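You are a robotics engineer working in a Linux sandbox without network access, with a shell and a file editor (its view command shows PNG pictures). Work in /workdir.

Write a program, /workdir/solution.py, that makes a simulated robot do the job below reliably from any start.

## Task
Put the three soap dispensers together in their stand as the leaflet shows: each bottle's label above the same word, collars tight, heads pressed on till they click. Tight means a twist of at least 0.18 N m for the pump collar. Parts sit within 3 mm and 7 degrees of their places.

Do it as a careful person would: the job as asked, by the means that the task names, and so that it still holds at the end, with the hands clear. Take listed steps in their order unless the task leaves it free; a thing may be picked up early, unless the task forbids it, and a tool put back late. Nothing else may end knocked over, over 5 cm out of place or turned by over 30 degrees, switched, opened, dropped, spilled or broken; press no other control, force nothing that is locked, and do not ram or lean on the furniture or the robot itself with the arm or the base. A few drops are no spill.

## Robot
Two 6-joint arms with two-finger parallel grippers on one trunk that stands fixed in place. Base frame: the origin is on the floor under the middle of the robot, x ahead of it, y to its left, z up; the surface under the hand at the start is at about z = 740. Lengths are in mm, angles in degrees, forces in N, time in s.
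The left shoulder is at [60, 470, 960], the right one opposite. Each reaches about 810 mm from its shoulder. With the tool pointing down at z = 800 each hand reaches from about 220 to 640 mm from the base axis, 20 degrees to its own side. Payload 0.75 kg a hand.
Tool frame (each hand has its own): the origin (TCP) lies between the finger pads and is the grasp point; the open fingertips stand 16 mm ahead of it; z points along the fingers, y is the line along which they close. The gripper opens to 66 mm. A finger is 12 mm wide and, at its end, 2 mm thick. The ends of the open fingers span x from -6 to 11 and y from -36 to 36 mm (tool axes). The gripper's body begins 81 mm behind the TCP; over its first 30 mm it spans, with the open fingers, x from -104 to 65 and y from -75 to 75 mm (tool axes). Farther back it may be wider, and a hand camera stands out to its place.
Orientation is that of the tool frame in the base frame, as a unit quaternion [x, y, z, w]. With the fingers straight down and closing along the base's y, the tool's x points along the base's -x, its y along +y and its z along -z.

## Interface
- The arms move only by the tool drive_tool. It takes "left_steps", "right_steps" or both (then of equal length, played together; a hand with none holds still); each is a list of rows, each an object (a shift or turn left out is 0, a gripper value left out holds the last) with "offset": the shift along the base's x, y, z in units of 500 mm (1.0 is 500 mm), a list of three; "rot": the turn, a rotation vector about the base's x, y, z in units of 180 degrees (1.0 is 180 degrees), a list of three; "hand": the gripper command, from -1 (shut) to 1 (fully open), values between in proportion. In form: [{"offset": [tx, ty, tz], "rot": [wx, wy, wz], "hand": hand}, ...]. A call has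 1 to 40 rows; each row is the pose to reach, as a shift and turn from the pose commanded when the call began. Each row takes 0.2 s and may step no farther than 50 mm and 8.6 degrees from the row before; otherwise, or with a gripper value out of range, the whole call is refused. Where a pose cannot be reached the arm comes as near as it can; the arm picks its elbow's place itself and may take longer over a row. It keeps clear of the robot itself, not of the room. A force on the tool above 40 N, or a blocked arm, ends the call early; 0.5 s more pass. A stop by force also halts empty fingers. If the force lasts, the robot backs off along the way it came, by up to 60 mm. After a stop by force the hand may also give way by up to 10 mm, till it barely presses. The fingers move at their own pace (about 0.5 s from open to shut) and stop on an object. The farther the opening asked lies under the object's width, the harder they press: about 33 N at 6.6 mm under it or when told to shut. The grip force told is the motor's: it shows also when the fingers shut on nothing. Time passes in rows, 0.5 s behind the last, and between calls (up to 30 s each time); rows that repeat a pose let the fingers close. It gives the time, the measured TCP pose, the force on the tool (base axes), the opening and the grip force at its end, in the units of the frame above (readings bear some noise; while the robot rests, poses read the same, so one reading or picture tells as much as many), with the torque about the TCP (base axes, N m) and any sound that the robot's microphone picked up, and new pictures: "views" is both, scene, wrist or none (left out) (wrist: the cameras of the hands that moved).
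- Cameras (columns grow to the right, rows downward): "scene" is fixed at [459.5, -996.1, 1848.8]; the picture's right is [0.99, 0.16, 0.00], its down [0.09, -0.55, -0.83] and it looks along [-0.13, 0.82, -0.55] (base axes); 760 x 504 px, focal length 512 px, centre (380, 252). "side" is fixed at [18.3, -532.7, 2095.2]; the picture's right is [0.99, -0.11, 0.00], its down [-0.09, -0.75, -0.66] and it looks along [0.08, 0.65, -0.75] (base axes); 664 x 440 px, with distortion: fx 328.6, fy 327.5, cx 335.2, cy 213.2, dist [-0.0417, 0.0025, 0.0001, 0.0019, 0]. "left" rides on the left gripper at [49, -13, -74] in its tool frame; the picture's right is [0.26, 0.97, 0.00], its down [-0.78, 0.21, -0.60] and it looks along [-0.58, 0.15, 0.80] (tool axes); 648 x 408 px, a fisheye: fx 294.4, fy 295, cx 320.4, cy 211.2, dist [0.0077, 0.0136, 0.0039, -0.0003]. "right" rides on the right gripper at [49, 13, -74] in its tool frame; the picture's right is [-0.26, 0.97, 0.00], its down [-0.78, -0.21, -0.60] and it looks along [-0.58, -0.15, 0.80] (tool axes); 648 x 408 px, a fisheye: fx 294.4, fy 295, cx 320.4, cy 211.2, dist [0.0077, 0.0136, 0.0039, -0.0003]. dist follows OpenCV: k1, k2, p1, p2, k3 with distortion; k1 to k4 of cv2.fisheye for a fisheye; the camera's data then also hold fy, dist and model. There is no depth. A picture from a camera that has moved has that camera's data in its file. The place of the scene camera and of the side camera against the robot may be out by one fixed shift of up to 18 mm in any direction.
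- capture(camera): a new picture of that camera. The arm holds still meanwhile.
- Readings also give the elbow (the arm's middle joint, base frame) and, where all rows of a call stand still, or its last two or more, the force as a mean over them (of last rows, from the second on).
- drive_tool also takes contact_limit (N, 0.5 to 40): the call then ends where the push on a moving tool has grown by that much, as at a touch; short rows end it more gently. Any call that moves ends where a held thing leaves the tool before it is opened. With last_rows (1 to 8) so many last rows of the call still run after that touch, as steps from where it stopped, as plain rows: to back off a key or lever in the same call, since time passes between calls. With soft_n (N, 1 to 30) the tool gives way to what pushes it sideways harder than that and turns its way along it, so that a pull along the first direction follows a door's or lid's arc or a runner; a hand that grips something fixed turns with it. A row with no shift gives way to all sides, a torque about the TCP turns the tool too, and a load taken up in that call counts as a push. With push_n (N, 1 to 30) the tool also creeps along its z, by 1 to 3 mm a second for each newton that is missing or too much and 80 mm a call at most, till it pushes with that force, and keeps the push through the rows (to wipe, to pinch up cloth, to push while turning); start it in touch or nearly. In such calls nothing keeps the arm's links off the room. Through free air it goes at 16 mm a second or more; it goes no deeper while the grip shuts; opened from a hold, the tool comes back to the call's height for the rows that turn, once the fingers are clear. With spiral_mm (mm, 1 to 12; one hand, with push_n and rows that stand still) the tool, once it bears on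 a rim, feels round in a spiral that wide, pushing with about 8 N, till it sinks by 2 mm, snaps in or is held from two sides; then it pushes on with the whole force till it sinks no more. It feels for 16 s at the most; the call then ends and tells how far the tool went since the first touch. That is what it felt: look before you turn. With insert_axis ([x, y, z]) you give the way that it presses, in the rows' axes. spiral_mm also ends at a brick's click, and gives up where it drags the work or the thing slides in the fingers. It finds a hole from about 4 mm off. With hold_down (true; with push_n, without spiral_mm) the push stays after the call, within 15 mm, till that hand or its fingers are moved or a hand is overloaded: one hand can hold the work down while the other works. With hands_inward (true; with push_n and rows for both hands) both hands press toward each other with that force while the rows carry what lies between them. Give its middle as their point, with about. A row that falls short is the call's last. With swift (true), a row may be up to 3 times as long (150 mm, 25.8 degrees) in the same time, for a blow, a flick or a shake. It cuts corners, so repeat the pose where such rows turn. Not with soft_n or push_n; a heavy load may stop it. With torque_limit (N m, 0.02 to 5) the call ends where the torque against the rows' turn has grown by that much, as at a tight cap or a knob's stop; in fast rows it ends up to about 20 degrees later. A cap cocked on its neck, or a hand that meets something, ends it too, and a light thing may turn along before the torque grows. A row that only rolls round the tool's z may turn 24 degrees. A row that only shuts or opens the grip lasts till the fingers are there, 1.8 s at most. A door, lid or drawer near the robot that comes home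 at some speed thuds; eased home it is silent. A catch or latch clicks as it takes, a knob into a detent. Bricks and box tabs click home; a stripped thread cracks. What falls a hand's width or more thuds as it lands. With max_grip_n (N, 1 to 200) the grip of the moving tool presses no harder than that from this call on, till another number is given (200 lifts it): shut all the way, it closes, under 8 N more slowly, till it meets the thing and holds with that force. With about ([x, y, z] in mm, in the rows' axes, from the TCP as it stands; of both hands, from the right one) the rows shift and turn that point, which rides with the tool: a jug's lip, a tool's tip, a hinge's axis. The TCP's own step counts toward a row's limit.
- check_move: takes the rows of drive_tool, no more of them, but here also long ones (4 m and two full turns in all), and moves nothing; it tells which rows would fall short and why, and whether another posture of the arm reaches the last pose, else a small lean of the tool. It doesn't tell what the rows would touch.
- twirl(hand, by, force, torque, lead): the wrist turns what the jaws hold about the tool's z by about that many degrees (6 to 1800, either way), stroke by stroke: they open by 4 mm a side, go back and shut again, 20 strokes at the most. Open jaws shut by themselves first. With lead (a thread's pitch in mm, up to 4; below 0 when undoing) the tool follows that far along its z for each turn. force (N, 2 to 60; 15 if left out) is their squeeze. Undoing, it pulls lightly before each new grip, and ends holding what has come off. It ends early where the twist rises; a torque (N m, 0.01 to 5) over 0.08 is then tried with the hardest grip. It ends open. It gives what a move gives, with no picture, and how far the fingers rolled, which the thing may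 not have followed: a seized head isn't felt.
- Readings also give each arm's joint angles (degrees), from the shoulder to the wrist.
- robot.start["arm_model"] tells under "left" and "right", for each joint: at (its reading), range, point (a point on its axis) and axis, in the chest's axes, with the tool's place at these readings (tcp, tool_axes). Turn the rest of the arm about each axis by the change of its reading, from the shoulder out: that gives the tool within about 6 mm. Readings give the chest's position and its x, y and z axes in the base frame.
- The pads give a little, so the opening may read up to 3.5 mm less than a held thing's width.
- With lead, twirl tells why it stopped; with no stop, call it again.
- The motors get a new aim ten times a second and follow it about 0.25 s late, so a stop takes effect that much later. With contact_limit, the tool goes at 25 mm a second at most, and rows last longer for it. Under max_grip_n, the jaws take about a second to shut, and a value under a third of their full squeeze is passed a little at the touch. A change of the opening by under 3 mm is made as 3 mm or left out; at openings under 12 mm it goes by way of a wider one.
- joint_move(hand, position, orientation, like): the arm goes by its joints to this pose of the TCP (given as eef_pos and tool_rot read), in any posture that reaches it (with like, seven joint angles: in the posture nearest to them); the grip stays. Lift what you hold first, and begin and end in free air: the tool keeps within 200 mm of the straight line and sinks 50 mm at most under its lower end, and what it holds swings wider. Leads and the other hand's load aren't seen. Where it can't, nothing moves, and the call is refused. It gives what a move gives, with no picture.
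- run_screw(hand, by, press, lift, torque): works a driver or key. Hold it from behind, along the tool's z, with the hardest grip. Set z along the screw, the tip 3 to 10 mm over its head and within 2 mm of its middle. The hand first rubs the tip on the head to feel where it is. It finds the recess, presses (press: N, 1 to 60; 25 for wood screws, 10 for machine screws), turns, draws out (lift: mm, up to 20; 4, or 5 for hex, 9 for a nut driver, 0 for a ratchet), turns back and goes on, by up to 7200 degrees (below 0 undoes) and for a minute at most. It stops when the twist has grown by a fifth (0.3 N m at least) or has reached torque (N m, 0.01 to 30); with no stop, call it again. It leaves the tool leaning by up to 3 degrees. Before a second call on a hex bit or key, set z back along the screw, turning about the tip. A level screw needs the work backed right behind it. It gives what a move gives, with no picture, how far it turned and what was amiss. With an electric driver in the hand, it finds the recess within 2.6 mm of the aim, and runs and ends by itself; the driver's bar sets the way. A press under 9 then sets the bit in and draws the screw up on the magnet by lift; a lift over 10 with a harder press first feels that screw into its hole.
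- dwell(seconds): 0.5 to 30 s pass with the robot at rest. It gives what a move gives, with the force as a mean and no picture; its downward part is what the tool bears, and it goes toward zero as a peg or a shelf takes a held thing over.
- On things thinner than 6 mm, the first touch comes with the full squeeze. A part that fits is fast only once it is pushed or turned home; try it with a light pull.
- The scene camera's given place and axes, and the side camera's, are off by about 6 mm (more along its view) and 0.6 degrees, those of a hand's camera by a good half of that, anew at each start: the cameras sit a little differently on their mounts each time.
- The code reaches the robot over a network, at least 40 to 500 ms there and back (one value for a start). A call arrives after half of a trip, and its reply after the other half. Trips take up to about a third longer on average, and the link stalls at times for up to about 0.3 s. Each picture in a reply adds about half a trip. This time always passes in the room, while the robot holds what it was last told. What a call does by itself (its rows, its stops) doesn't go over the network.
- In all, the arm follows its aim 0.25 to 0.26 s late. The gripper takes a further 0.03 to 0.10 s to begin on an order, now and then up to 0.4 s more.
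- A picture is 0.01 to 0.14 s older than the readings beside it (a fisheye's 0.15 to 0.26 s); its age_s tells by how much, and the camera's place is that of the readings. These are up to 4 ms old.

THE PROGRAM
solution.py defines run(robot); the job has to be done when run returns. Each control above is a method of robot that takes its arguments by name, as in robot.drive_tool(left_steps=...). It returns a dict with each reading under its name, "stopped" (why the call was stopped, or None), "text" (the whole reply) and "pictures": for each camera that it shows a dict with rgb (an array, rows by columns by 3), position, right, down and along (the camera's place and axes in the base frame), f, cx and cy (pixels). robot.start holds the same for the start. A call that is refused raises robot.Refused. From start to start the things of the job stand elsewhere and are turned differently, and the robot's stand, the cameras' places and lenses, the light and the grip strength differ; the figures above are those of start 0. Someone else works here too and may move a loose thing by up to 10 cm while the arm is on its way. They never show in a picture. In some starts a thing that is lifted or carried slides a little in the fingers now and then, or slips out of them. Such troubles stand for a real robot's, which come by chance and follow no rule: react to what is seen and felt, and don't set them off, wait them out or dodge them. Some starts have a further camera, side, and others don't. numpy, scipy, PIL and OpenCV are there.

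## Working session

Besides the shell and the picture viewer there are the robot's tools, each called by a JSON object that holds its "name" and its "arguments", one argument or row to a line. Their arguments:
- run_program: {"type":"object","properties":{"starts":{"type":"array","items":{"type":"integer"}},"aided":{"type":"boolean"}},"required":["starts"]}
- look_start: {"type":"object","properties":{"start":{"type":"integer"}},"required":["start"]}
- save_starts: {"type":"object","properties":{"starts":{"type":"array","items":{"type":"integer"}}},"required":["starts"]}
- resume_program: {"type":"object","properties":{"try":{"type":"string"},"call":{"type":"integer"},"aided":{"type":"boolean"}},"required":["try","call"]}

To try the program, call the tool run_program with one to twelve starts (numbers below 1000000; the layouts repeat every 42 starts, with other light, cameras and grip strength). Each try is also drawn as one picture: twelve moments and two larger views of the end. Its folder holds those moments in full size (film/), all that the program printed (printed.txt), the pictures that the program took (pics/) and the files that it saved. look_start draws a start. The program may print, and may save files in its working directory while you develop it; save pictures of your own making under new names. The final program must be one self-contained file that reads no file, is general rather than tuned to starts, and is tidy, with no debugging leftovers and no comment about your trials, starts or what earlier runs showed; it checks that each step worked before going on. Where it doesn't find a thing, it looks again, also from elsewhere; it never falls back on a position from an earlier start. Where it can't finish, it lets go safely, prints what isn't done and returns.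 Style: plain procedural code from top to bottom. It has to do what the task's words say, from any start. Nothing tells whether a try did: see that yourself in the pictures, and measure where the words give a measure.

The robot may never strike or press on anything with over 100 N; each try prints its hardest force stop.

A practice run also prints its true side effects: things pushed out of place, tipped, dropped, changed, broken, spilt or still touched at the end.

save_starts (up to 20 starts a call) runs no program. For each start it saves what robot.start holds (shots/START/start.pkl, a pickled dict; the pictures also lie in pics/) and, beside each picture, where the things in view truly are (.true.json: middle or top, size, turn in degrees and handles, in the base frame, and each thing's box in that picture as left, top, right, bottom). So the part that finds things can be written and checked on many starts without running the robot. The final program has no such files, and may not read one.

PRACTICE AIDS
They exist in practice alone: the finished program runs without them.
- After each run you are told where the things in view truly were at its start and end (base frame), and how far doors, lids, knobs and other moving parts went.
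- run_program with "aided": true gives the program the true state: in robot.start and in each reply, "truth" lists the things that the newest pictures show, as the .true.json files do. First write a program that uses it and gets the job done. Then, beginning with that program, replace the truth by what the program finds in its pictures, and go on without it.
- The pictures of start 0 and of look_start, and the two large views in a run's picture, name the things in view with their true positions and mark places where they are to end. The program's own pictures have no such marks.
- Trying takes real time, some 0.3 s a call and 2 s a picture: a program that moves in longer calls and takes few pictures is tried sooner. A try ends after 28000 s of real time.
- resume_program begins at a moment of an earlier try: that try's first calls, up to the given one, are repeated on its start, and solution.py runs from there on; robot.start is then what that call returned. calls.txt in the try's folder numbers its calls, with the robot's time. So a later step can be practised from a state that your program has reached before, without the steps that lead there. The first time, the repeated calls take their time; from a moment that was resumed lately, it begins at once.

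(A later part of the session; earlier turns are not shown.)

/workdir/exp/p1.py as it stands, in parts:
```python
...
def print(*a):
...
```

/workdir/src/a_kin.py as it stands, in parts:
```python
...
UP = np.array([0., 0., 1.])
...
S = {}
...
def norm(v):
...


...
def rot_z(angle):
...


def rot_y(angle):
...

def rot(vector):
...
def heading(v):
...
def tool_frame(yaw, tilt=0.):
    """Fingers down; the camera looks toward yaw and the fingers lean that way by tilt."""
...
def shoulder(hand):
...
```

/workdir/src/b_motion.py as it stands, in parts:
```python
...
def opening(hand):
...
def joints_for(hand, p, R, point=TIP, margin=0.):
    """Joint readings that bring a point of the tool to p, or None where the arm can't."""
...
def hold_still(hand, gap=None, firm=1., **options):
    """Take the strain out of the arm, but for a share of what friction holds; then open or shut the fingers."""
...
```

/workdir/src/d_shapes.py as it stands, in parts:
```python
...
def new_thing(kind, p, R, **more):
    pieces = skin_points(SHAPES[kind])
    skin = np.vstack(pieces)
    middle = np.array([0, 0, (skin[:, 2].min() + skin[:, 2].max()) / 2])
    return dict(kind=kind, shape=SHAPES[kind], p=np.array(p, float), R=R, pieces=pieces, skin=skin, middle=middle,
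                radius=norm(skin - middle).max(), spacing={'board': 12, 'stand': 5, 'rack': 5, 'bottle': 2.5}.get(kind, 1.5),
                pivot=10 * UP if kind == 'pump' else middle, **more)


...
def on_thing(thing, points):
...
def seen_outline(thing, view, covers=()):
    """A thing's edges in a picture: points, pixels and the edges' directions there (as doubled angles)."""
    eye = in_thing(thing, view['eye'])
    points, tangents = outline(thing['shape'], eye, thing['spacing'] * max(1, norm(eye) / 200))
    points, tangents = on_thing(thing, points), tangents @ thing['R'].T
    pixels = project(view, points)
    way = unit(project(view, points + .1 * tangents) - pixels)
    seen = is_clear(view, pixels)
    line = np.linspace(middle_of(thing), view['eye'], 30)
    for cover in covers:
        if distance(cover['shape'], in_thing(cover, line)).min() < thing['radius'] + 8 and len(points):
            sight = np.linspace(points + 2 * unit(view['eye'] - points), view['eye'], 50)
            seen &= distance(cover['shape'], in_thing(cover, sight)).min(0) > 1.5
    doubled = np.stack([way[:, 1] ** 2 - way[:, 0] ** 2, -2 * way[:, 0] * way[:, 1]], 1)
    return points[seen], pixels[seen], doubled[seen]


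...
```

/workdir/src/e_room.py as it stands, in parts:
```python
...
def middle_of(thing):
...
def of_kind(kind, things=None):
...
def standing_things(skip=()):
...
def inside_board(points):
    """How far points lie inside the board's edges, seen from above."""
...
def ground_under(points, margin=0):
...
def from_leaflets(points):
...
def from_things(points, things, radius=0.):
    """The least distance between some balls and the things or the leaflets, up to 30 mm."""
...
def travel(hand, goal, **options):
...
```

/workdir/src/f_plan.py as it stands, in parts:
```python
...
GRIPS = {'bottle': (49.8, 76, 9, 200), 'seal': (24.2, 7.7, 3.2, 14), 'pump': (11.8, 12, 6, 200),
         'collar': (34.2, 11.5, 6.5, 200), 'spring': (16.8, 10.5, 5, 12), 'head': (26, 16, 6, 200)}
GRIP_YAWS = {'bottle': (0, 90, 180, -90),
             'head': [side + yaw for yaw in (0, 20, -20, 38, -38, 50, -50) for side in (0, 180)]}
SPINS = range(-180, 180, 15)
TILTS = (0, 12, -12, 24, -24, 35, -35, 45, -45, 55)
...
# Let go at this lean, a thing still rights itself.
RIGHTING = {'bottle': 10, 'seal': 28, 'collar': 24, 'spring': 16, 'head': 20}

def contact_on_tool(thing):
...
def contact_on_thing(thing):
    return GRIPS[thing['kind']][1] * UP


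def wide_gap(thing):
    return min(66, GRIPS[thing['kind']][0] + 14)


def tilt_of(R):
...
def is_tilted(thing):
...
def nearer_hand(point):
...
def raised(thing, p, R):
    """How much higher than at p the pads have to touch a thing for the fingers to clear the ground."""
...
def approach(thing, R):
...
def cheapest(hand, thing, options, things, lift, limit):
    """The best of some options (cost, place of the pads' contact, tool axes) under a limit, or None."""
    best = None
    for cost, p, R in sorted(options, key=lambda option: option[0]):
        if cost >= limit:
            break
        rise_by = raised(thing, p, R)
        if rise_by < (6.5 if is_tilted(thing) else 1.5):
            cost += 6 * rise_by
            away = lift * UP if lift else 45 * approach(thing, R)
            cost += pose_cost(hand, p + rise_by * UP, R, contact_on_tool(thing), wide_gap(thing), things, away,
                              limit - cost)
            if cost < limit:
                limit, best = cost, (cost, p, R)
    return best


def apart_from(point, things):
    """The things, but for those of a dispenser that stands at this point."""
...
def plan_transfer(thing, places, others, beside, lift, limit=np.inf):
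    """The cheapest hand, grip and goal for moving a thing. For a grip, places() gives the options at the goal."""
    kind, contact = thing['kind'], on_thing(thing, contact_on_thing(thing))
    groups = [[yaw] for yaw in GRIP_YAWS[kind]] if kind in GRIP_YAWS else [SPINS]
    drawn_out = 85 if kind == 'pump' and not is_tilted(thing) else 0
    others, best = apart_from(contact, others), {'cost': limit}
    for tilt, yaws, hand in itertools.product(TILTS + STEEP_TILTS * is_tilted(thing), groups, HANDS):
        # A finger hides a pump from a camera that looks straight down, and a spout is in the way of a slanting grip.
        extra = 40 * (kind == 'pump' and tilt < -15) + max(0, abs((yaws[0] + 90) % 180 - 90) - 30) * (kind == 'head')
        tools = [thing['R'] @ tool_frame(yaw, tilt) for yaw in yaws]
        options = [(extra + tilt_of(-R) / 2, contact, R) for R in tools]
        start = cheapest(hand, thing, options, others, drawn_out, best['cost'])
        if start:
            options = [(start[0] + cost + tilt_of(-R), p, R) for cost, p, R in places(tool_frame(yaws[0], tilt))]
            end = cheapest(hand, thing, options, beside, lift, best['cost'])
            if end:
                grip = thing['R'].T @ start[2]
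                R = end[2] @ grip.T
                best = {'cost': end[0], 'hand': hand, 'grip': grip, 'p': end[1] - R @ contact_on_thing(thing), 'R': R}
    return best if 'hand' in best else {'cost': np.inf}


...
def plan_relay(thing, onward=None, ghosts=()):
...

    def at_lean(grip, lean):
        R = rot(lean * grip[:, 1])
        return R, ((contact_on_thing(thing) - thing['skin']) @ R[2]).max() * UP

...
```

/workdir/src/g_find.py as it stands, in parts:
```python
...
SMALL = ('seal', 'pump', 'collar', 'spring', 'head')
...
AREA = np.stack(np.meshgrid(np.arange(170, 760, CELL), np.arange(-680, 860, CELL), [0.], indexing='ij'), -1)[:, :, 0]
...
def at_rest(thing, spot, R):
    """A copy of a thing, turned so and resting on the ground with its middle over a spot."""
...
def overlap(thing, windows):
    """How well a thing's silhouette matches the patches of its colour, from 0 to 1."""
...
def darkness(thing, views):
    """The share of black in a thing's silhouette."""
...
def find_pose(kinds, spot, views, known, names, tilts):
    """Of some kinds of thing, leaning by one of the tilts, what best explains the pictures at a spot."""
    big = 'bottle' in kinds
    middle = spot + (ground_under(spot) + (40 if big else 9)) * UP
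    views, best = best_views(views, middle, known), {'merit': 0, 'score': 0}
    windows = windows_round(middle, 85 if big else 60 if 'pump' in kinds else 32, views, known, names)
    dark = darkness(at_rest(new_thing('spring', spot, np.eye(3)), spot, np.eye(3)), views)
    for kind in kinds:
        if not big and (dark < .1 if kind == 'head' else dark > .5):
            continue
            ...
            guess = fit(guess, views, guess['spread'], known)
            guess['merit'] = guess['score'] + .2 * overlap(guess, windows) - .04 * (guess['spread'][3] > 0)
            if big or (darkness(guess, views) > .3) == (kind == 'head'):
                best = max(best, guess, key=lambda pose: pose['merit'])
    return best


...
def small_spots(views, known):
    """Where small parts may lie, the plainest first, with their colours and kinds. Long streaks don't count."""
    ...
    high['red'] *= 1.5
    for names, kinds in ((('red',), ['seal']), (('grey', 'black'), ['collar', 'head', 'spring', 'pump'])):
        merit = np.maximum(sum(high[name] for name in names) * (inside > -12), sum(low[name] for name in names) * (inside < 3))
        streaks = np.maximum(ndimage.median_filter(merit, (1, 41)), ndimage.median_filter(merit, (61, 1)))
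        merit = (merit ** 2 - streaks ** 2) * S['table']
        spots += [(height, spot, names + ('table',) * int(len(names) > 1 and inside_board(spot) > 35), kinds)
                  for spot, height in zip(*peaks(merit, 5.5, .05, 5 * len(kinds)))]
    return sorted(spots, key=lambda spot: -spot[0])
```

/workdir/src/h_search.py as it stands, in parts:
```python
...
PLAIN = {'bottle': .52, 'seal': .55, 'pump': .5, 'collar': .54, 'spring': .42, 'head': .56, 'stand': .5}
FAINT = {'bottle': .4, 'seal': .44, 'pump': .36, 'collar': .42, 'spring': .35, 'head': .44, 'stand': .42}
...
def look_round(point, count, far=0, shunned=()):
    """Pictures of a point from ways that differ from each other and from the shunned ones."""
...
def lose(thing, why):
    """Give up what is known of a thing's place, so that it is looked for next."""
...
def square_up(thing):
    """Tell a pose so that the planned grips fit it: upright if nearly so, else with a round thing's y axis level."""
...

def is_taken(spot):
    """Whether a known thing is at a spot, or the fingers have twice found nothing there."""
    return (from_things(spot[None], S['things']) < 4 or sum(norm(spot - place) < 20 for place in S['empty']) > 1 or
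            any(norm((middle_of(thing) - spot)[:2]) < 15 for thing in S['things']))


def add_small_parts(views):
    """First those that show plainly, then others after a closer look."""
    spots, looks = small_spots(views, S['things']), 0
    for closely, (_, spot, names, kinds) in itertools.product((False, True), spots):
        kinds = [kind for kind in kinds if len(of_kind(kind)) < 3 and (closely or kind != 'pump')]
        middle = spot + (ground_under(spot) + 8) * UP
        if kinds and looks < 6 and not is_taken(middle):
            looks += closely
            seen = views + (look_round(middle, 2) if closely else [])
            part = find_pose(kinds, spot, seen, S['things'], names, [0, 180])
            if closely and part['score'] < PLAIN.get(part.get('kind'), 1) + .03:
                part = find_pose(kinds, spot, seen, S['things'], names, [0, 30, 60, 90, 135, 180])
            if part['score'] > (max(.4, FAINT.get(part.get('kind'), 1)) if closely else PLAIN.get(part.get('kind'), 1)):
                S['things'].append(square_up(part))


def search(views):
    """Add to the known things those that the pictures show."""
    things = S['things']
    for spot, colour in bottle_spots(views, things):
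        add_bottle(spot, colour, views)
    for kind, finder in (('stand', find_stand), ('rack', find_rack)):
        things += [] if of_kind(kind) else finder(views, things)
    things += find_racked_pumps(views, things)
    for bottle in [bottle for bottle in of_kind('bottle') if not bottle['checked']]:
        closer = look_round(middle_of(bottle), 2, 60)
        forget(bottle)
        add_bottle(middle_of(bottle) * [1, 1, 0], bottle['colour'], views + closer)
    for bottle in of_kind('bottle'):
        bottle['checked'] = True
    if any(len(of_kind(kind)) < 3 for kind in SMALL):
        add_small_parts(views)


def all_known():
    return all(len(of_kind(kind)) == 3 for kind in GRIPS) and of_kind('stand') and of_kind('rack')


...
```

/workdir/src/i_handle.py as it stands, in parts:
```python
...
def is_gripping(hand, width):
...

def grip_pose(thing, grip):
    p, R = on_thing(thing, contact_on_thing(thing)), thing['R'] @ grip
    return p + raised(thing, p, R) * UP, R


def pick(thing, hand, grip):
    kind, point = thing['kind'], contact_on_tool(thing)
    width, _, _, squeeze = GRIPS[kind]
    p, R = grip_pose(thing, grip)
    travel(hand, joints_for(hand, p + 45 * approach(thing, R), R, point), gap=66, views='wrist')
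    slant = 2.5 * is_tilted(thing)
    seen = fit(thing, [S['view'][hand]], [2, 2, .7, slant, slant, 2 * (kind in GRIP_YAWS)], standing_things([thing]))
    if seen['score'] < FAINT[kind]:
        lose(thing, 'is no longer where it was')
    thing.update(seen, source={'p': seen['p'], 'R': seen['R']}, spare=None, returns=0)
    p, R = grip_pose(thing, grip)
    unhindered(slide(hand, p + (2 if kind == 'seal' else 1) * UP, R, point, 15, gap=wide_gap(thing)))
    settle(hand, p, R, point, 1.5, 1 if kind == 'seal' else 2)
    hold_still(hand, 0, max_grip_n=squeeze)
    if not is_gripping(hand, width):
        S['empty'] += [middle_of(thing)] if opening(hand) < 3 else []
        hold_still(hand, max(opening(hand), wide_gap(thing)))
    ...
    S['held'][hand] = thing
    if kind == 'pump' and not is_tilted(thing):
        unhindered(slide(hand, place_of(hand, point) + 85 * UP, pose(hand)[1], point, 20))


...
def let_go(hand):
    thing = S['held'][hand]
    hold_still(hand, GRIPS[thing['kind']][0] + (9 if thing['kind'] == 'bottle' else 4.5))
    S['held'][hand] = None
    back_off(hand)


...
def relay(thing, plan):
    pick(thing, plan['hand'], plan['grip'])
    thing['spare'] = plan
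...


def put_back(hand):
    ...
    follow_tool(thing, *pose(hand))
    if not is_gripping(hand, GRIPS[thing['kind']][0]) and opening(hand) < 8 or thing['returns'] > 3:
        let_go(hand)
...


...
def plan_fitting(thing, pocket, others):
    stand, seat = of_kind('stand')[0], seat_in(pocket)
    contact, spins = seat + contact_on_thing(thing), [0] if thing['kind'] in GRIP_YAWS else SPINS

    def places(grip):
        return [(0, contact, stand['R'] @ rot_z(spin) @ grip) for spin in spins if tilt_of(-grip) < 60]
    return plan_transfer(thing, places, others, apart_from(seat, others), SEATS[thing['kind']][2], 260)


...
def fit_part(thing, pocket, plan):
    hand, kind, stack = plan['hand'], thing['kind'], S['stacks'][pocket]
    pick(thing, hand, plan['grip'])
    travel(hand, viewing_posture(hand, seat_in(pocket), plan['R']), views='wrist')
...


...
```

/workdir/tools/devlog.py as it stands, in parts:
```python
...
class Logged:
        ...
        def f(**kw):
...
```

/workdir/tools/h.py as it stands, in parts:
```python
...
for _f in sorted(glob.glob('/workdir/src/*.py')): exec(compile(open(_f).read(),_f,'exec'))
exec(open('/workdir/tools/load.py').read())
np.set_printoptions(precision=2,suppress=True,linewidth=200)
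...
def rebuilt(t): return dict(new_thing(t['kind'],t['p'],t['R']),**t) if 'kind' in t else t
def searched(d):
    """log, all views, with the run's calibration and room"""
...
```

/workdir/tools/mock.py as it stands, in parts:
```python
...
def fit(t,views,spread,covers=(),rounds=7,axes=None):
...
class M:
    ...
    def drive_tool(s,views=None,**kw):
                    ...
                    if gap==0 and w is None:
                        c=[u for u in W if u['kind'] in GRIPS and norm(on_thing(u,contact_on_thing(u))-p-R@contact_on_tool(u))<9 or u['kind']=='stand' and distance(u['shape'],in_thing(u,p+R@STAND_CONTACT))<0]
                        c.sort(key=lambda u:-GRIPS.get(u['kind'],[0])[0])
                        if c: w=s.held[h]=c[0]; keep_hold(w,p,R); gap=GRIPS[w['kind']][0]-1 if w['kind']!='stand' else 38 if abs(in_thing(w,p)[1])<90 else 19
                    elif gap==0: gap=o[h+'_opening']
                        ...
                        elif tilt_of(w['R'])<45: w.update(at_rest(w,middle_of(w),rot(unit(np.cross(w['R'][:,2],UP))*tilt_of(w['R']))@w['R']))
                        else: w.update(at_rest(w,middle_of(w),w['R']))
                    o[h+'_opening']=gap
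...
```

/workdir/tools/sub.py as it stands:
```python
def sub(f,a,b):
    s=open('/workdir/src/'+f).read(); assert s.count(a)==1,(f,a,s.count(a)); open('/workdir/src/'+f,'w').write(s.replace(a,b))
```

View /workdir/view/a.png

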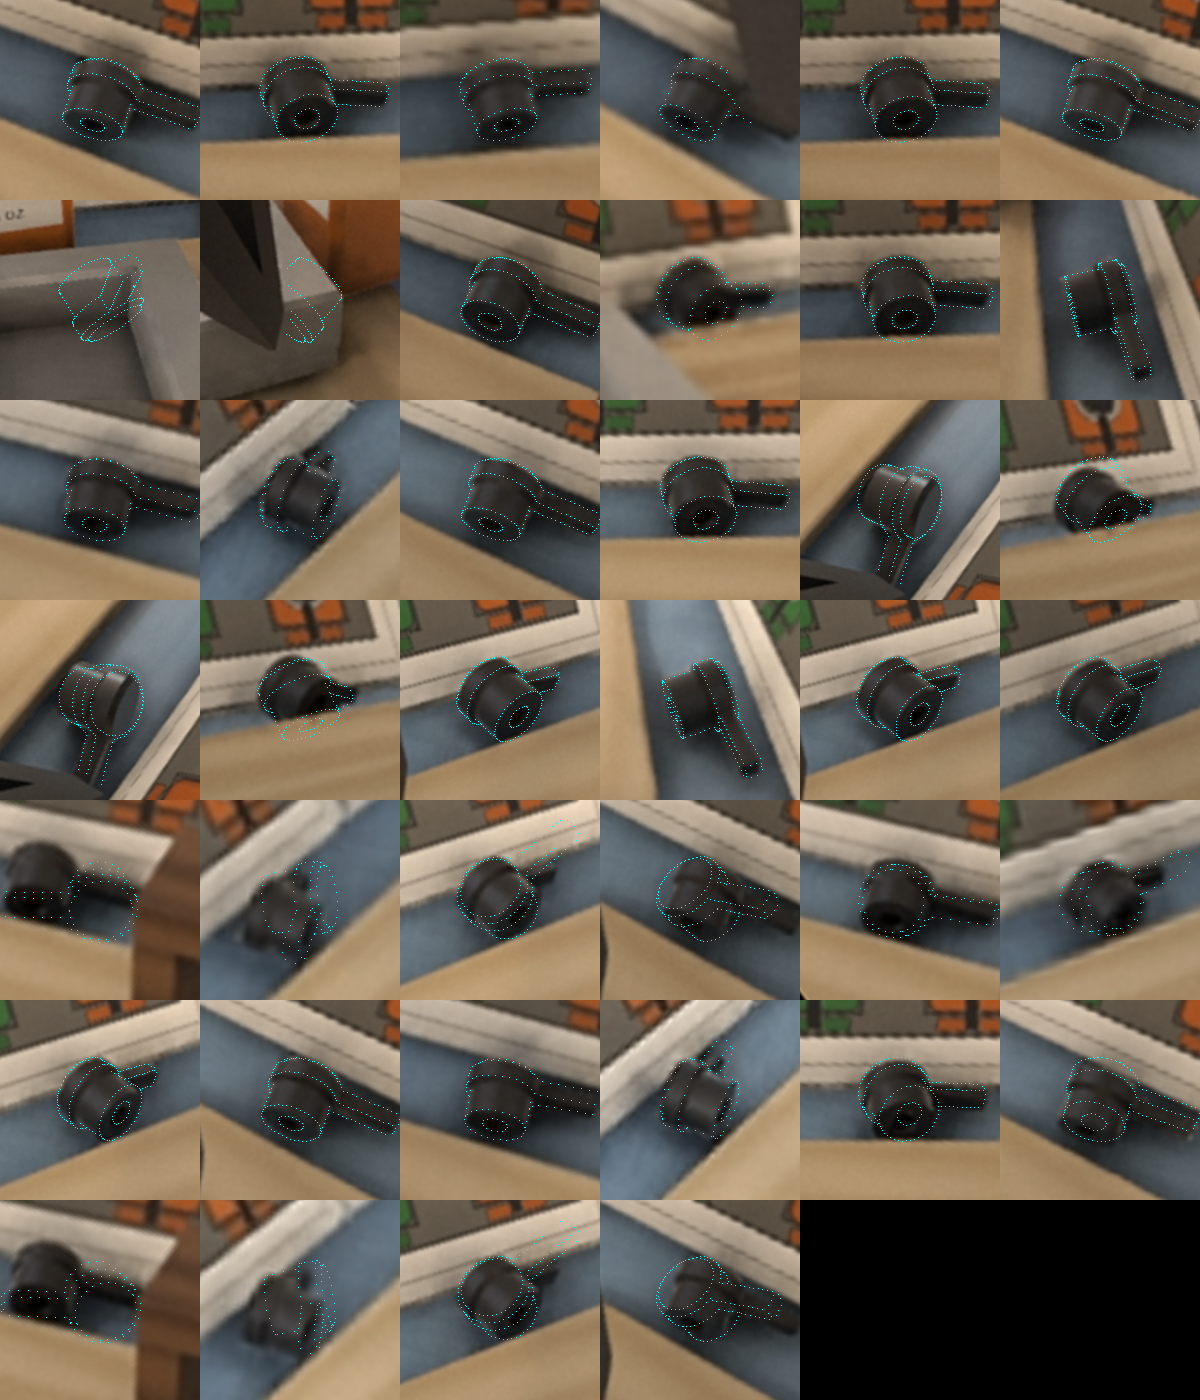

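View /workdir/view/b.png

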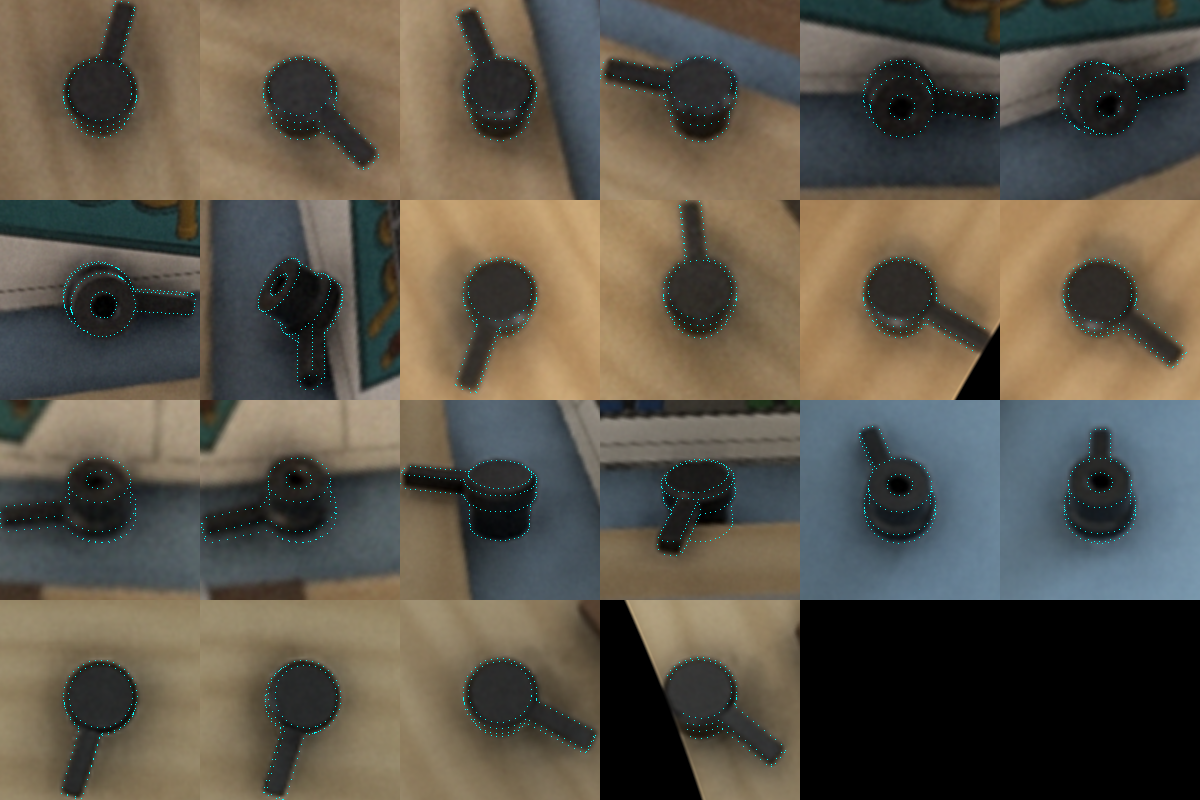

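```bash
cd /workdir; cat > /tmp/e2.py <<'E'
import sys; sys.path.insert(0,'/workdir/tools')
from sub import sub
sub('d_shapes.py','''    line = np.linspace(middle_of(thing), view['eye'], 30)
    for cover in covers:''','''    line = np.linspace(middle_of(thing), view['eye'], 30)
    beside_board = thing['kind'] != 'board' and inside_board(line[0]) < 0
    for cover in [*covers, S['board']] if beside_board else covers:''')
sub('g_find.py','''            if big or (darkness(guess, views) > .3) == (kind == 'head'):''','''            if guess['count'] > 40 and (big or (darkness(guess, views) > .3) == (kind == 'head')):''')
sub('g_find.py','''    for names, kinds in ((('red',), ['seal']), (('grey', 'black'), ['collar', 'head', 'spring', 'pump'])):
''','''    in_view = ndimage.binary_dilation(S['table'], iterations=5) & (S['table'] | (from_leaflets(AREA + (level - 12) * UP) < 6))
    for names, kinds in ((('red',), ['seal']), (('black',), ['head']), (('grey', 'black'), ['collar', 'spring', 'pump'])):
''')
sub('g_find.py','''streaks ** 2) * S['table']''','''streaks ** 2) * in_view''')
sub('g_find.py','''.05, 5 * len(kinds)))]''','''.05, 6 * len(kinds)))]''')
E
python /tmp/e2.py; cat > tools/t15.py <<'E'
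# spots against truth on survey views
exec(open('/workdir/tools/h.py').read())
for d in sys.argv[1:]:
    d=glob.glob('/workdir/runs/'+d)[0]; L,V=searched(d); n=[l[0] for l in L if l[1]=='note' and l[2]=='cal'][0]; V=[v for v in V if v['n']<=n]
    sc=[l[3] for l in L if l[1]=='note' and l[2]=='scene'][0]; th=[rebuilt(t) for t in sc['things']]; known=[t for t in th if t['kind'] in('bottle','stand','rack','pump')]
    sp=small_spots(V,known); out=[]
    for h,p,names,kinds in sp:
        t=[t for t in th if norm((middle_of(t)-p)[:2])<22 and t['kind'] in SMALL]
        if t and t[0]['kind'] in kinds: out.append('%s%.2f/%d'%(t[0]['kind'][:2].upper(),h,norm((middle_of(t[0])-p)[:2])))
        elif not t: out.append('%s%.2f(%d,%d)'%(kinds[0][0],h,*p[:2]))
    print(os.path.basename(d),int(d.split('start')[1])%42,' '.join(out),flush=True)
E
python tools/t15.py 017_start1088 017_start1066 017_start1059 017_start1069 017_start1073 015_start423 015_start424 > /tmp/o1 & python tools/t15.py 015_start437 015_start438 015_start444 015_start457 015_start456 015_start452 015_start450 > /tmp/o2; wait; cat /tmp/o1 /tmp/o2
```

```text
017_start1088 38 SE1.45/1 SE1.39/2 SE1.29/4 h0.78(645,-162) CO0.76/1 HE0.72/3 HE0.71/0 c0.69(647,-162) CO0.67/5 CO0.59/4 SP0.52/0 SP0.46/0 SP0.31/3 c0.15(545,420) c0.11(630,-362) c0.10(627,192) c0.09(280,-455) c0.09(630,-295) c0.09(625,117) c0.08(625,-87) c0.08(592,420) c0.08(625,405)
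017_start1066 16 SE1.58/0 SE1.52/1 SE1.47/0 HE0.77/1 CO0.77/4 HE0.76/1 HE0.70/3 CO0.69/8 SP0.41/2 SP0.37/2 SP0.34/3 h0.23(670,325) c0.10(627,515) c0.09(282,525) c0.08(295,-350) c0.07(662,322) c0.06(635,-342) c0.06(500,527) c0.05(365,-350) c0.05(457,527) c0.05(630,180) c0.05(435,530)
017_start1059 9 SE1.45/1 SE1.43/0 SE1.38/0 HE0.74/2 CO0.73/4 CO0.73/2 CO0.69/4 HE0.69/2 SP0.62/2 SP0.58/0 HE0.57/7 SP0.56/2 c0.15(620,552) c0.14(617,407) c0.13(600,407) h0.13(600,407) c0.12(622,527) c0.11(535,552) c0.10(282,552) c0.09(625,492) c0.08(622,-122) c0.08(625,302)
017_start1069 19 SE1.37/1 SE1.36/1 SE1.27/6 CO0.73/4 HE0.69/3 CO0.68/2 HE0.67/1 CO0.66/1 HE0.65/7 SP0.36/1 SP0.35/4 SP0.31/0 c0.16(625,-442) c0.10(280,-442) c0.10(285,-457) c0.09(630,67) c0.08(632,87) c0.08(622,47) c0.08(630,400)
017_start1073 23 SE1.53/2 SE1.36/2 SE1.31/4 HE0.81/2 CO0.79/2 HE0.76/1 HE0.70/3 CO0.69/2 SP0.42/3 SP0.39/0 SP0.39/3 c0.22(635,302) CO0.22/2 c0.19(637,405) c0.19(637,385) c0.16(292,422) c0.14(620,-442) c0.14(582,-645) c0.11(582,-457) c0.10(662,-627) h0.05(632,310)
015_start423 3 SE1.49/0 SE1.44/1 SE1.27/3 CO0.78/1 CO0.78/1 HE0.75/5 CO0.73/4 HE0.70/2 HE0.69/4 SP0.59/1 SP0.48/1 SP0.43/3 c0.16(620,345) c0.12(605,-450) c0.09(270,-452) c0.08(270,410) c0.07(620,280) c0.07(575,-457) c0.06(300,-457) c0.05(597,420) c0.05(615,-392)
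015_start424 4 SE1.46/1 SE1.19/1 SE1.13/1 CO0.72/4 HE0.71/1 HE0.71/1 HE0.70/0 SP0.61/0 CO0.61/6 SP0.59/2 SP0.54/1 CO0.29/5 c0.11(622,-227) c0.11(285,-230) c0.10(307,-230) c0.10(645,630) c0.10(595,-240) c0.10(300,647) c0.09(530,-237) c0.08(627,-182)
015_start437 17 SE1.53/0 SE1.48/2 SE1.47/1 c0.78(507,417) CO0.74/1 CO0.66/3 HE0.65/2 HE0.65/2 HE0.65/3 SP0.37/3 SP0.33/3 SP0.32/3 c0.16(570,152) c0.16(212,152) c0.15(242,-480) c0.15(572,227) c0.13(220,385) h0.11(575,160) c0.11(577,90) c0.10(582,-255) c0.10(525,-482) c0.10(577,72) h0.07(620,162)
015_start438 18 SE1.48/1 SE1.48/0 SE1.16/3 HE0.78/1 CO0.76/2 h0.74(645,160) CO0.69/6 HE0.60/1 SP0.53/1 SP0.52/1 c0.47(620,422) SP0.45/1 c0.38(647,155) c0.10(385,620) c0.08(285,612) c0.07(632,605) c0.07(625,-40) c0.07(280,-252) c0.06(627,-250) c0.06(422,620) c0.06(625,-57)
015_start444 24 SE1.36/2 SE1.35/0 SE1.21/2 h0.78(657,-122) CO0.74/2 HE0.70/1 CO0.68/2 SP0.65/0 HE0.60/2 CO0.52/5 CO0.50/11 SP0.44/2 SP0.42/2 c0.26(650,-102) c0.24(257,510) c0.16(260,657) c0.15(617,395) c0.13(617,477) c0.11(610,620) c0.10(615,695) c0.09(270,697) c0.08(267,-177)
015_start457 37 SE1.57/1 SE1.54/1 SE1.52/1 CO0.80/0 h0.75(647,-307) HE0.74/3 CO0.70/5 HE0.69/1 CO0.65/2 SP0.46/2 SP0.43/1 SP0.42/1 c0.40(657,-327) c0.16(627,145) c0.14(640,-477) c0.13(627,322) c0.13(555,375) c0.13(627,235) h0.10(627,217) c0.08(270,352) c0.08(295,-510) c0.08(625,372) c0.08(602,380)
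015_start456 36 SE1.52/1 SE1.43/2 SE1.34/1 HE0.79/2 HE0.79/1 CO0.77/3 HE0.73/2 CO0.71/2 CO0.65/2 SP0.61/2 SP0.49/2 SP0.43/3 h0.20(617,165) c0.13(257,465) c0.10(612,492) c0.09(277,-375) c0.09(275,-357) c0.08(620,162) c0.08(260,317) c0.07(625,-360) c0.06(372,-377) c0.06(562,-375)
015_start452 32 SE1.44/1 SE1.27/2 SE1.22/4 HE0.77/1 HE0.72/1 CO0.70/5 CO0.65/2 CO0.63/7 HE0.62/4 SP0.28/5 SP0.25/3 c0.24(437,-295) c0.20(267,415) c0.15(632,335) c0.14(280,595) c0.14(270,580) c0.13(635,412) c0.10(280,195) c0.10(632,435) c0.10(282,147) c0.08(635,535)
015_start450 30 SE1.63/1 SE1.47/0 SE1.09/2 HE0.82/2 HE0.81/1 CO0.78/5 CO0.77/4 HE0.75/2 CO0.71/7 SP0.49/1 SP0.47/2 SP0.45/0 c0.12(695,540) c0.12(637,-325) c0.12(660,-320) c0.11(325,-312) c0.11(682,245) c0.10(572,-322) c0.09(685,227)
```

```bash
cd /workdir; cat > /tmp/e3.py <<'E'
import sys; sys.path.insert(0,'/workdir/tools')
from sub import sub
s=open('src/h_search.py').read(); a=s.index('def is_taken(spot):'); b=s.index('def search(views):')
s=s[:a]+'''def is_taken(spot):
    middle = spot * [1, 1, 0] + (ground_under(spot) + 8) * UP
    return from_things(middle[None], S['things']) < 4 or any(norm((middle_of(thing) - spot)[:2]) < 15 for thing in S['things'])


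def missing(kinds):
    return [kind for kind in kinds if len(of_kind(kind)) < 3]


def credit(part, scores):
    """How far a part's score lies over one of these; less where the fingers have found nothing before."""
    if 'kind' not in part:
        return -1
    return part['score'] - scores[part['kind']] - .03 * min(3, sum(norm(middle_of(part) - place) < 20 for place in S['empty']))


def add_small_parts(views):
    """First those that plainly stand on the board, then others after a closer look, and faint ones last."""
    things, doubtful, faint = S['things'], [], []
    for height, spot, names, kinds in small_spots(views, things):
        if missing(kinds) and not is_taken(spot):
            part = find_pose(missing(kinds[:2]), spot, views, things, names, [0, 180])
            if credit(part, PLAIN) > 0 and not is_tilted(part) and inside_board(part['p']) > 0:
                things.append(square_up(part))
            else:
                doubtful.append((height + part['merit'], spot, names, kinds))
    doubtful = sorted([spot for spot in doubtful if missing(spot[3])], key=lambda spot: -spot[0])
    for _, spot, names, kinds in doubtful:
        if missing(kinds) and not is_taken(spot) and len(faint) < 2 + S['surveys']:
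            seen = views + look_round(spot + (ground_under(spot) + 8) * UP, 2)
            part = find_pose(missing(kinds), spot, seen, things, names, [0, 180])
            if credit(part, PLAIN) < .05:
                part = find_pose(missing(kinds), spot, seen, things, names, range(0, 181, 30))
            (things if credit(part, PLAIN) > -.02 else faint).append(square_up(part) if 'kind' in part else part)
    for part in sorted(faint, key=lambda part: -credit(part, FAINT)):
        if credit(part, FAINT) > .02 and missing([part['kind']]) and not is_taken(middle_of(part)):
            things.append(part)


'''+s[b:]
open('src/h_search.py','w').write(s)
sub('h_search.py','''    if any(len(of_kind(kind)) < 3 for kind in SMALL):''','''    if missing(SMALL):''')
sub('h_search.py','''    return all(len(of_kind(kind)) == 3 for kind in GRIPS) and of_kind''','''    return not missing(GRIPS) and of_kind''')
sub('g_find.py',"(('black',), ['head'])","(('black',), ['head', 'collar'])")
sub('g_find.py','''.05, 6 * len(kinds)))]''','''.05, 5 * len(kinds)))]''')
sub('g_find.py','''            guess['merit'] = guess['score'] + .2 * overlap(guess, windows) - .04 * (guess['spread'][3] > 0)
            if guess['count'] > 40 and (big or (darkness(guess, views) > .3) == (kind == 'head')):
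''','''            covered = overlap(guess, windows)
            guess['merit'] = guess['score'] + .2 * covered - .04 * (guess['spread'][3] > 0)
            if guess['count'] > 40 and covered > .06 and (big or (darkness(guess, views) > .3) == (kind == 'head')):
''')
sub('g_find.py','''int(len(names) > 1 and''','''int('grey' in names and''')
# ---- planning
sub('f_plan.py','''SPINS = range''','''# A head that lies on its side is taken from the spout's tip to the back of its cap.
LENGTHWISE_YAWS = (90, -90, 78, -78, 102, -102)
SPINS = range''')
sub('f_plan.py',"RIGHTING = {'bottle': 10, 'seal': 28, 'collar': 24, 'spring': 16, 'head': 20}","RIGHTING = {'bottle': 10, 'seal': 38, 'collar': 34, 'spring': 24, 'head': 20}")
sub('f_plan.py','''    return GRIPS[thing['kind']][1] * UP


def wide_gap(thing):
    return min(66, GRIPS[thing['kind']][0] + 14)
''','''    return np.array([11.7 * thing['lengthwise'], 0, GRIPS[thing['kind']][1]])


def width_of(thing):
    return 49.4 if thing['lengthwise'] else GRIPS[thing['kind']][0]


def wide_gap(thing):
    return min(66, width_of(thing) + 14)
''')
sub('d_shapes.py','''pivot=10 * UP if kind == 'pump' else middle, **more)''','''pivot=10 * UP if kind == 'pump' else middle, lengthwise=False, **more)''')
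sub('f_plan.py','''        if rise_by < (6.5 if is_tilted(thing) else 1.5):
            cost += 6 * rise_by
''','''        if rise_by < max(6.5 * is_tilted(thing), 1.2 * GRIPS[thing['kind']][2]):
            cost += 6 * rise_by + (0 if is_tilted(thing) else 25 * max(0, rise_by - 1.5))
''')
sub('f_plan.py','''    kind, contact = thing['kind'], on_thing(thing, contact_on_thing(thing))
    groups = [[yaw] for yaw in GRIP_YAWS[kind]] if kind in GRIP_YAWS else [SPINS]
    drawn_out = 85 if kind == 'pump' and not is_tilted(thing) else 0
    others, best = apart_from(contact, others), {'cost': limit}
''','''    kind = thing['kind']
    groups = [[yaw] for yaw in GRIP_YAWS[kind]] if kind in GRIP_YAWS else [SPINS]
    groups += [[yaw] for yaw in LENGTHWISE_YAWS if kind == 'head' and is_tilted(thing)]
    drawn_out = 85 if kind == 'pump' and not is_tilted(thing) else 0
    others, best = apart_from(thing['p'], others), {'cost': limit}
''')
sub('f_plan.py','''        # A finger hides a pump from a camera that looks straight down, and a spout is in the way of a slanting grip.
        extra = 40 * (kind == 'pump' and tilt < -15) + max(0, abs((yaws[0] + 90) % 180 - 90) - 30) * (kind == 'head')
        tools = [thing['R'] @ tool_frame(yaw, tilt) for yaw in yaws]
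        options = [(extra + tilt_of(-R) / 2, contact, R) for R in tools]
''','''        thing = dict(thing, lengthwise=kind == 'head' and yaws[0] in LENGTHWISE_YAWS)
        # A finger hides a pump from a camera that looks straight down, and a spout is in the way of a slanting grip.
        slant = abs((yaws[0] + 90) % 180 - 90) * (kind == 'head' and not thing['lengthwise'])
        extra = 40 * (kind == 'pump' and tilt < -15) + max(0, slant - 30) * (1 + 2 * is_tilted(thing))
        tools = [thing['R'] @ tool_frame(yaw, tilt) for yaw in yaws]
        options = [(extra + tilt_of(-R) / 2, on_thing(thing, contact_on_thing(thing)), R) for R in tools]
''')
sub('f_plan.py','''places(tool_frame(yaws[0], tilt))]''','''places(thing, tool_frame(yaws[0], tilt))]''')
sub('f_plan.py','''                best = {'cost': end[0], 'hand': hand, 'grip': grip, 'p': end[1] - R @ contact_on_thing(thing), 'R': R}
''','''                best = {'cost': end[0], 'hand': hand, 'grip': grip, 'lengthwise': thing['lengthwise'],
                        'p': end[1] - R @ contact_on_thing(thing), 'R': R}
''')
s=open('src/f_plan.py').read(); a=s.index('    def at_lean(grip, lean):')
s=s[:a]+'''    def at_lean(held, grip, lean):
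        R, contact = rot(lean * grip[:, 1]), contact_on_thing(held)
        return R, R @ (contact - held['middle']) * [1, 1, 0] + ((contact - held['skin']) @ R[2]).max() * UP

    def standing(held, grip):
        for lean in np.linspace(-1, 1, 5) * RIGHTING[kind] if is_tilted(thing) else [0]:
            R, contact = at_lean(held, grip, lean)
            if tilt_of(-R @ grip) < 95:
                yield from ((cost + 1.5 * abs(lean), spot + rot_z(yaw) @ contact, rot_z(yaw) @ R @ grip)
                            for cost, spot, yaw in rests)

    def lying(held, grip):
        for (cost, spot), lean, turn in itertools.product(spots, (85, -85, 70, -70, 100, -100), (0, 20, -20)):
            R, contact = at_lean(held, grip, lean)
            yaw = heading(shoulder(nearer_hand(spot)) - spot) - heading(R[:, 2]) + turn
            cost += abs(turn) + abs(abs(lean) - 85) + 3 * contact[2] + 40 * abs(R[2, 0]) * (kind == 'head')
            yield cost, spot + rot_z(yaw) @ contact, rot_z(yaw) @ R @ grip
    plan = plan_transfer(thing, standing, others, others, 45) if rests else {'cost': np.inf}
    if plan['cost'] == np.inf and is_tilted(thing):
        plan = plan_transfer(thing, lying, others, others, 45)
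    return plan
'''
open('src/f_plan.py','w').write(s)
# ---- handling
sub('i_handle.py','''def grip_pose(thing, grip):
    p, R = on_thing(thing, contact_on_thing(thing)), thing['R'] @ grip
    return p + raised(thing, p, R) * UP, R


def pick(thing, hand, grip):
    kind, point = thing['kind'], contact_on_tool(thing)
    width, _, _, squeeze = GRIPS[kind]
    p, R = grip_pose(thing, grip)
    travel(hand, joints_for(hand, p + 45 * approach(thing, R), R, point), gap=66, views='wrist')
    slant = 2.5 * is_tilted(thing)
    seen = fit(thing, [S['view'][hand]], [2, 2, .7, slant, slant, 2 * (kind in GRIP_YAWS)], standing_things([thing]))
    if seen['score'] < FAINT[kind]:
        lose(thing, 'is no longer where it was')
    thing.update(seen, source={'p': seen['p'], 'R': seen['R']}, spare=None, returns=0)
    p, R = grip_pose(thing, grip)
''','''def grip_place(thing, R):
    p = on_thing(thing, contact_on_thing(thing))
    return p + raised(thing, p, R) * UP


def pick(thing, plan):
    hand, kind, point, tilted = plan['hand'], thing['kind'], contact_on_tool(thing), is_tilted(thing)
    thing['lengthwise'], R = plan['lengthwise'], thing['R'] @ plan['grip']
    travel(hand, joints_for(hand, grip_place(thing, R) + 45 * approach(thing, R), R, point), gap=66, views='wrist')
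    spread = [2, 2, .7, 2.5 * tilted, 2.5 * tilted, 2 * (kind in GRIP_YAWS)]
    seen = fit(thing, [S['view'][hand]], spread, standing_things([thing]))
    if seen['score'] < FAINT[kind]:
        S['empty'].append(middle_of(thing))
        lose(thing, 'is no longer where it was')
    thing.update(seen, source={'p': seen['p'], 'R': seen['R']}, spare=None, returns=0)
    R = R if tilted and kind != 'bottle' else thing['R'] @ plan['grip']
    p = grip_place(thing, R)
''')
sub('i_handle.py','''    hold_still(hand, 0, max_grip_n=squeeze)
    if not is_gripping(hand, width):
''','''    hold_still(hand, 0, max_grip_n=min(GRIPS[kind][3], 15 if tilted and kind != 'bottle' else 200))
    if not (is_gripping(hand, width_of(thing)) or tilted and 5 < opening(hand) < wide_gap(thing) - 5):
''')
sub('i_handle.py','''    if kind == 'pump' and not is_tilted(thing):
        unhindered''','''    if kind == 'pump' and not tilted:
        unhindered''')
sub('i_handle.py','''    hold_still(hand, GRIPS[thing['kind']][0] + (9 if thing['kind'] == 'bottle' else 4.5))
''','''    hold_still(hand, max(width_of(thing), opening(hand)) + (9 if thing['kind'] == 'bottle' or is_tilted(thing['source']) else 4.5))
''')
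sub('i_handle.py',"pick(thing, plan['hand'], plan['grip'])","pick(thing, plan)")
sub('i_handle.py',"pick(thing, hand, plan['grip'])","pick(thing, plan)")
sub('i_handle.py',"if not is_gripping(hand, GRIPS[thing['kind']][0]) and opening(hand) < 8 or","if opening(hand) < 6 or")
sub('i_handle.py','''    contact, spins = seat + contact_on_thing(thing), [0] if thing['kind'] in GRIP_YAWS else SPINS

    def places(grip):
        return [(0, contact, stand['R'] @ rot_z(spin) @ grip) for spin in spins if tilt_of(-grip) < 60]
''','''    spins = [0] if thing['kind'] in GRIP_YAWS else SPINS

    def places(held, grip):
        return [(0, seat + contact_on_thing(held), stand['R'] @ rot_z(spin) @ grip) for spin in spins if tilt_of(-grip) < 60]
''')
E
python /tmp/e3.py; grep -n "lengthwise\|contact_on_thing" src/*.py | cut -c1-150; cat > /tmp/m.py <<'E'
s=open('/workdir/tools/mock.py').read()
s=s.replace("""c=[u for u in W if u['kind'] in GRIPS and norm(on_thing(u,contact_on_thing(u))-p-R@contact_on_tool(u))<9""","""for u in W: u['lengthwise']=u['kind']=='head' and abs(u['R'][:,0]@R[:,1])>.93
                        c=[u for u in W if u['kind'] in GRIPS and norm(on_thing(u,contact_on_thing(u))-p-R@contact_on_tool(u))<9""")
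s=s.replace("gap=GRIPS[w['kind']][0]-1 if","gap=width_of(w)-1 if")
s=s.replace("""                        else: w.update(at_rest(w,middle_of(w),w['R']))""","""                        elif w['kind']=='head': w.update(at_rest(w,middle_of(w),rot_z(heading(w['R'][:,2]))@rot_y(81)@rot_z(-76*np.sign(w['R'][2,1])*-1)))
                        else: w.update(at_rest(w,middle_of(w),rot_z(heading(w['R'][:,2]))@rot_y(90)))""")
open('/workdir/tools/mock.py','w').write(s)
E
python /tmp/m.py; (python tools/mock.py 2 11 17 18 28 29 37 24 > /tmp/o1 2>&1 &  python tools/mock.py 1 35 36 32 40 4 8 30 3 > /tmp/o2 2>&1; wait); cat /tmp/o1 /tmp/o2
```

```text
src/d_shapes.py:43:                pivot=10 * UP if kind == 'pump' else middle, lengthwise=False, **more)
src/f_plan.py:23:def contact_on_thing(thing):
src/f_plan.py:24:    return np.array([11.7 * thing['lengthwise'], 0, GRIPS[thing['kind']][1]])
src/f_plan.py:28:    return 49.4 if thing['lengthwise'] else GRIPS[thing['kind']][0]
src/f_plan.py:111:        thing = dict(thing, lengthwise=kind == 'head' and yaws[0] in LENGTHWISE_YAWS)
src/f_plan.py:113:        slant = abs((yaws[0] + 90) % 180 - 90) * (kind == 'head' and not thing['lengthwise'])
src/f_plan.py:116:        options = [(extra + tilt_of(-R) / 2, on_thing(thing, contact_on_thing(thing)), R) for R in tools]
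src/f_plan.py:124:                best = {'cost': end[0], 'hand': hand, 'grip': grip, 'lengthwise': thing['lengthwise'],
src/f_plan.py:125:                        'p': end[1] - R @ contact_on_thing(thing), 'R': R}
src/f_plan.py:168:        R, contact = rot(lean * grip[:, 1]), contact_on_thing(held)
src/i_handle.py:27:    p = on_thing(thing, contact_on_thing(thing))
src/i_handle.py:33:    thing['lengthwise'], R = plan['lengthwise'], thing['R'] @ plan['grip']
src/i_handle.py:52:    thing['hold']['p'][1] -= on_thing(thing['hold'], contact_on_thing(thing))[1]
src/i_handle.py:63:    held = dict(thing, pivot=contact_on_thing(thing))
src/i_handle.py:163:        return [(0, seat + contact_on_thing(held), stand['R'] @ rot_z(spin) @ grip) for spin in spins if tilt_of(-grip) < 60]
Still running in the background as job /tmp/bash_jobs.1000/f7078eaa7b2f (pid 8171).
```

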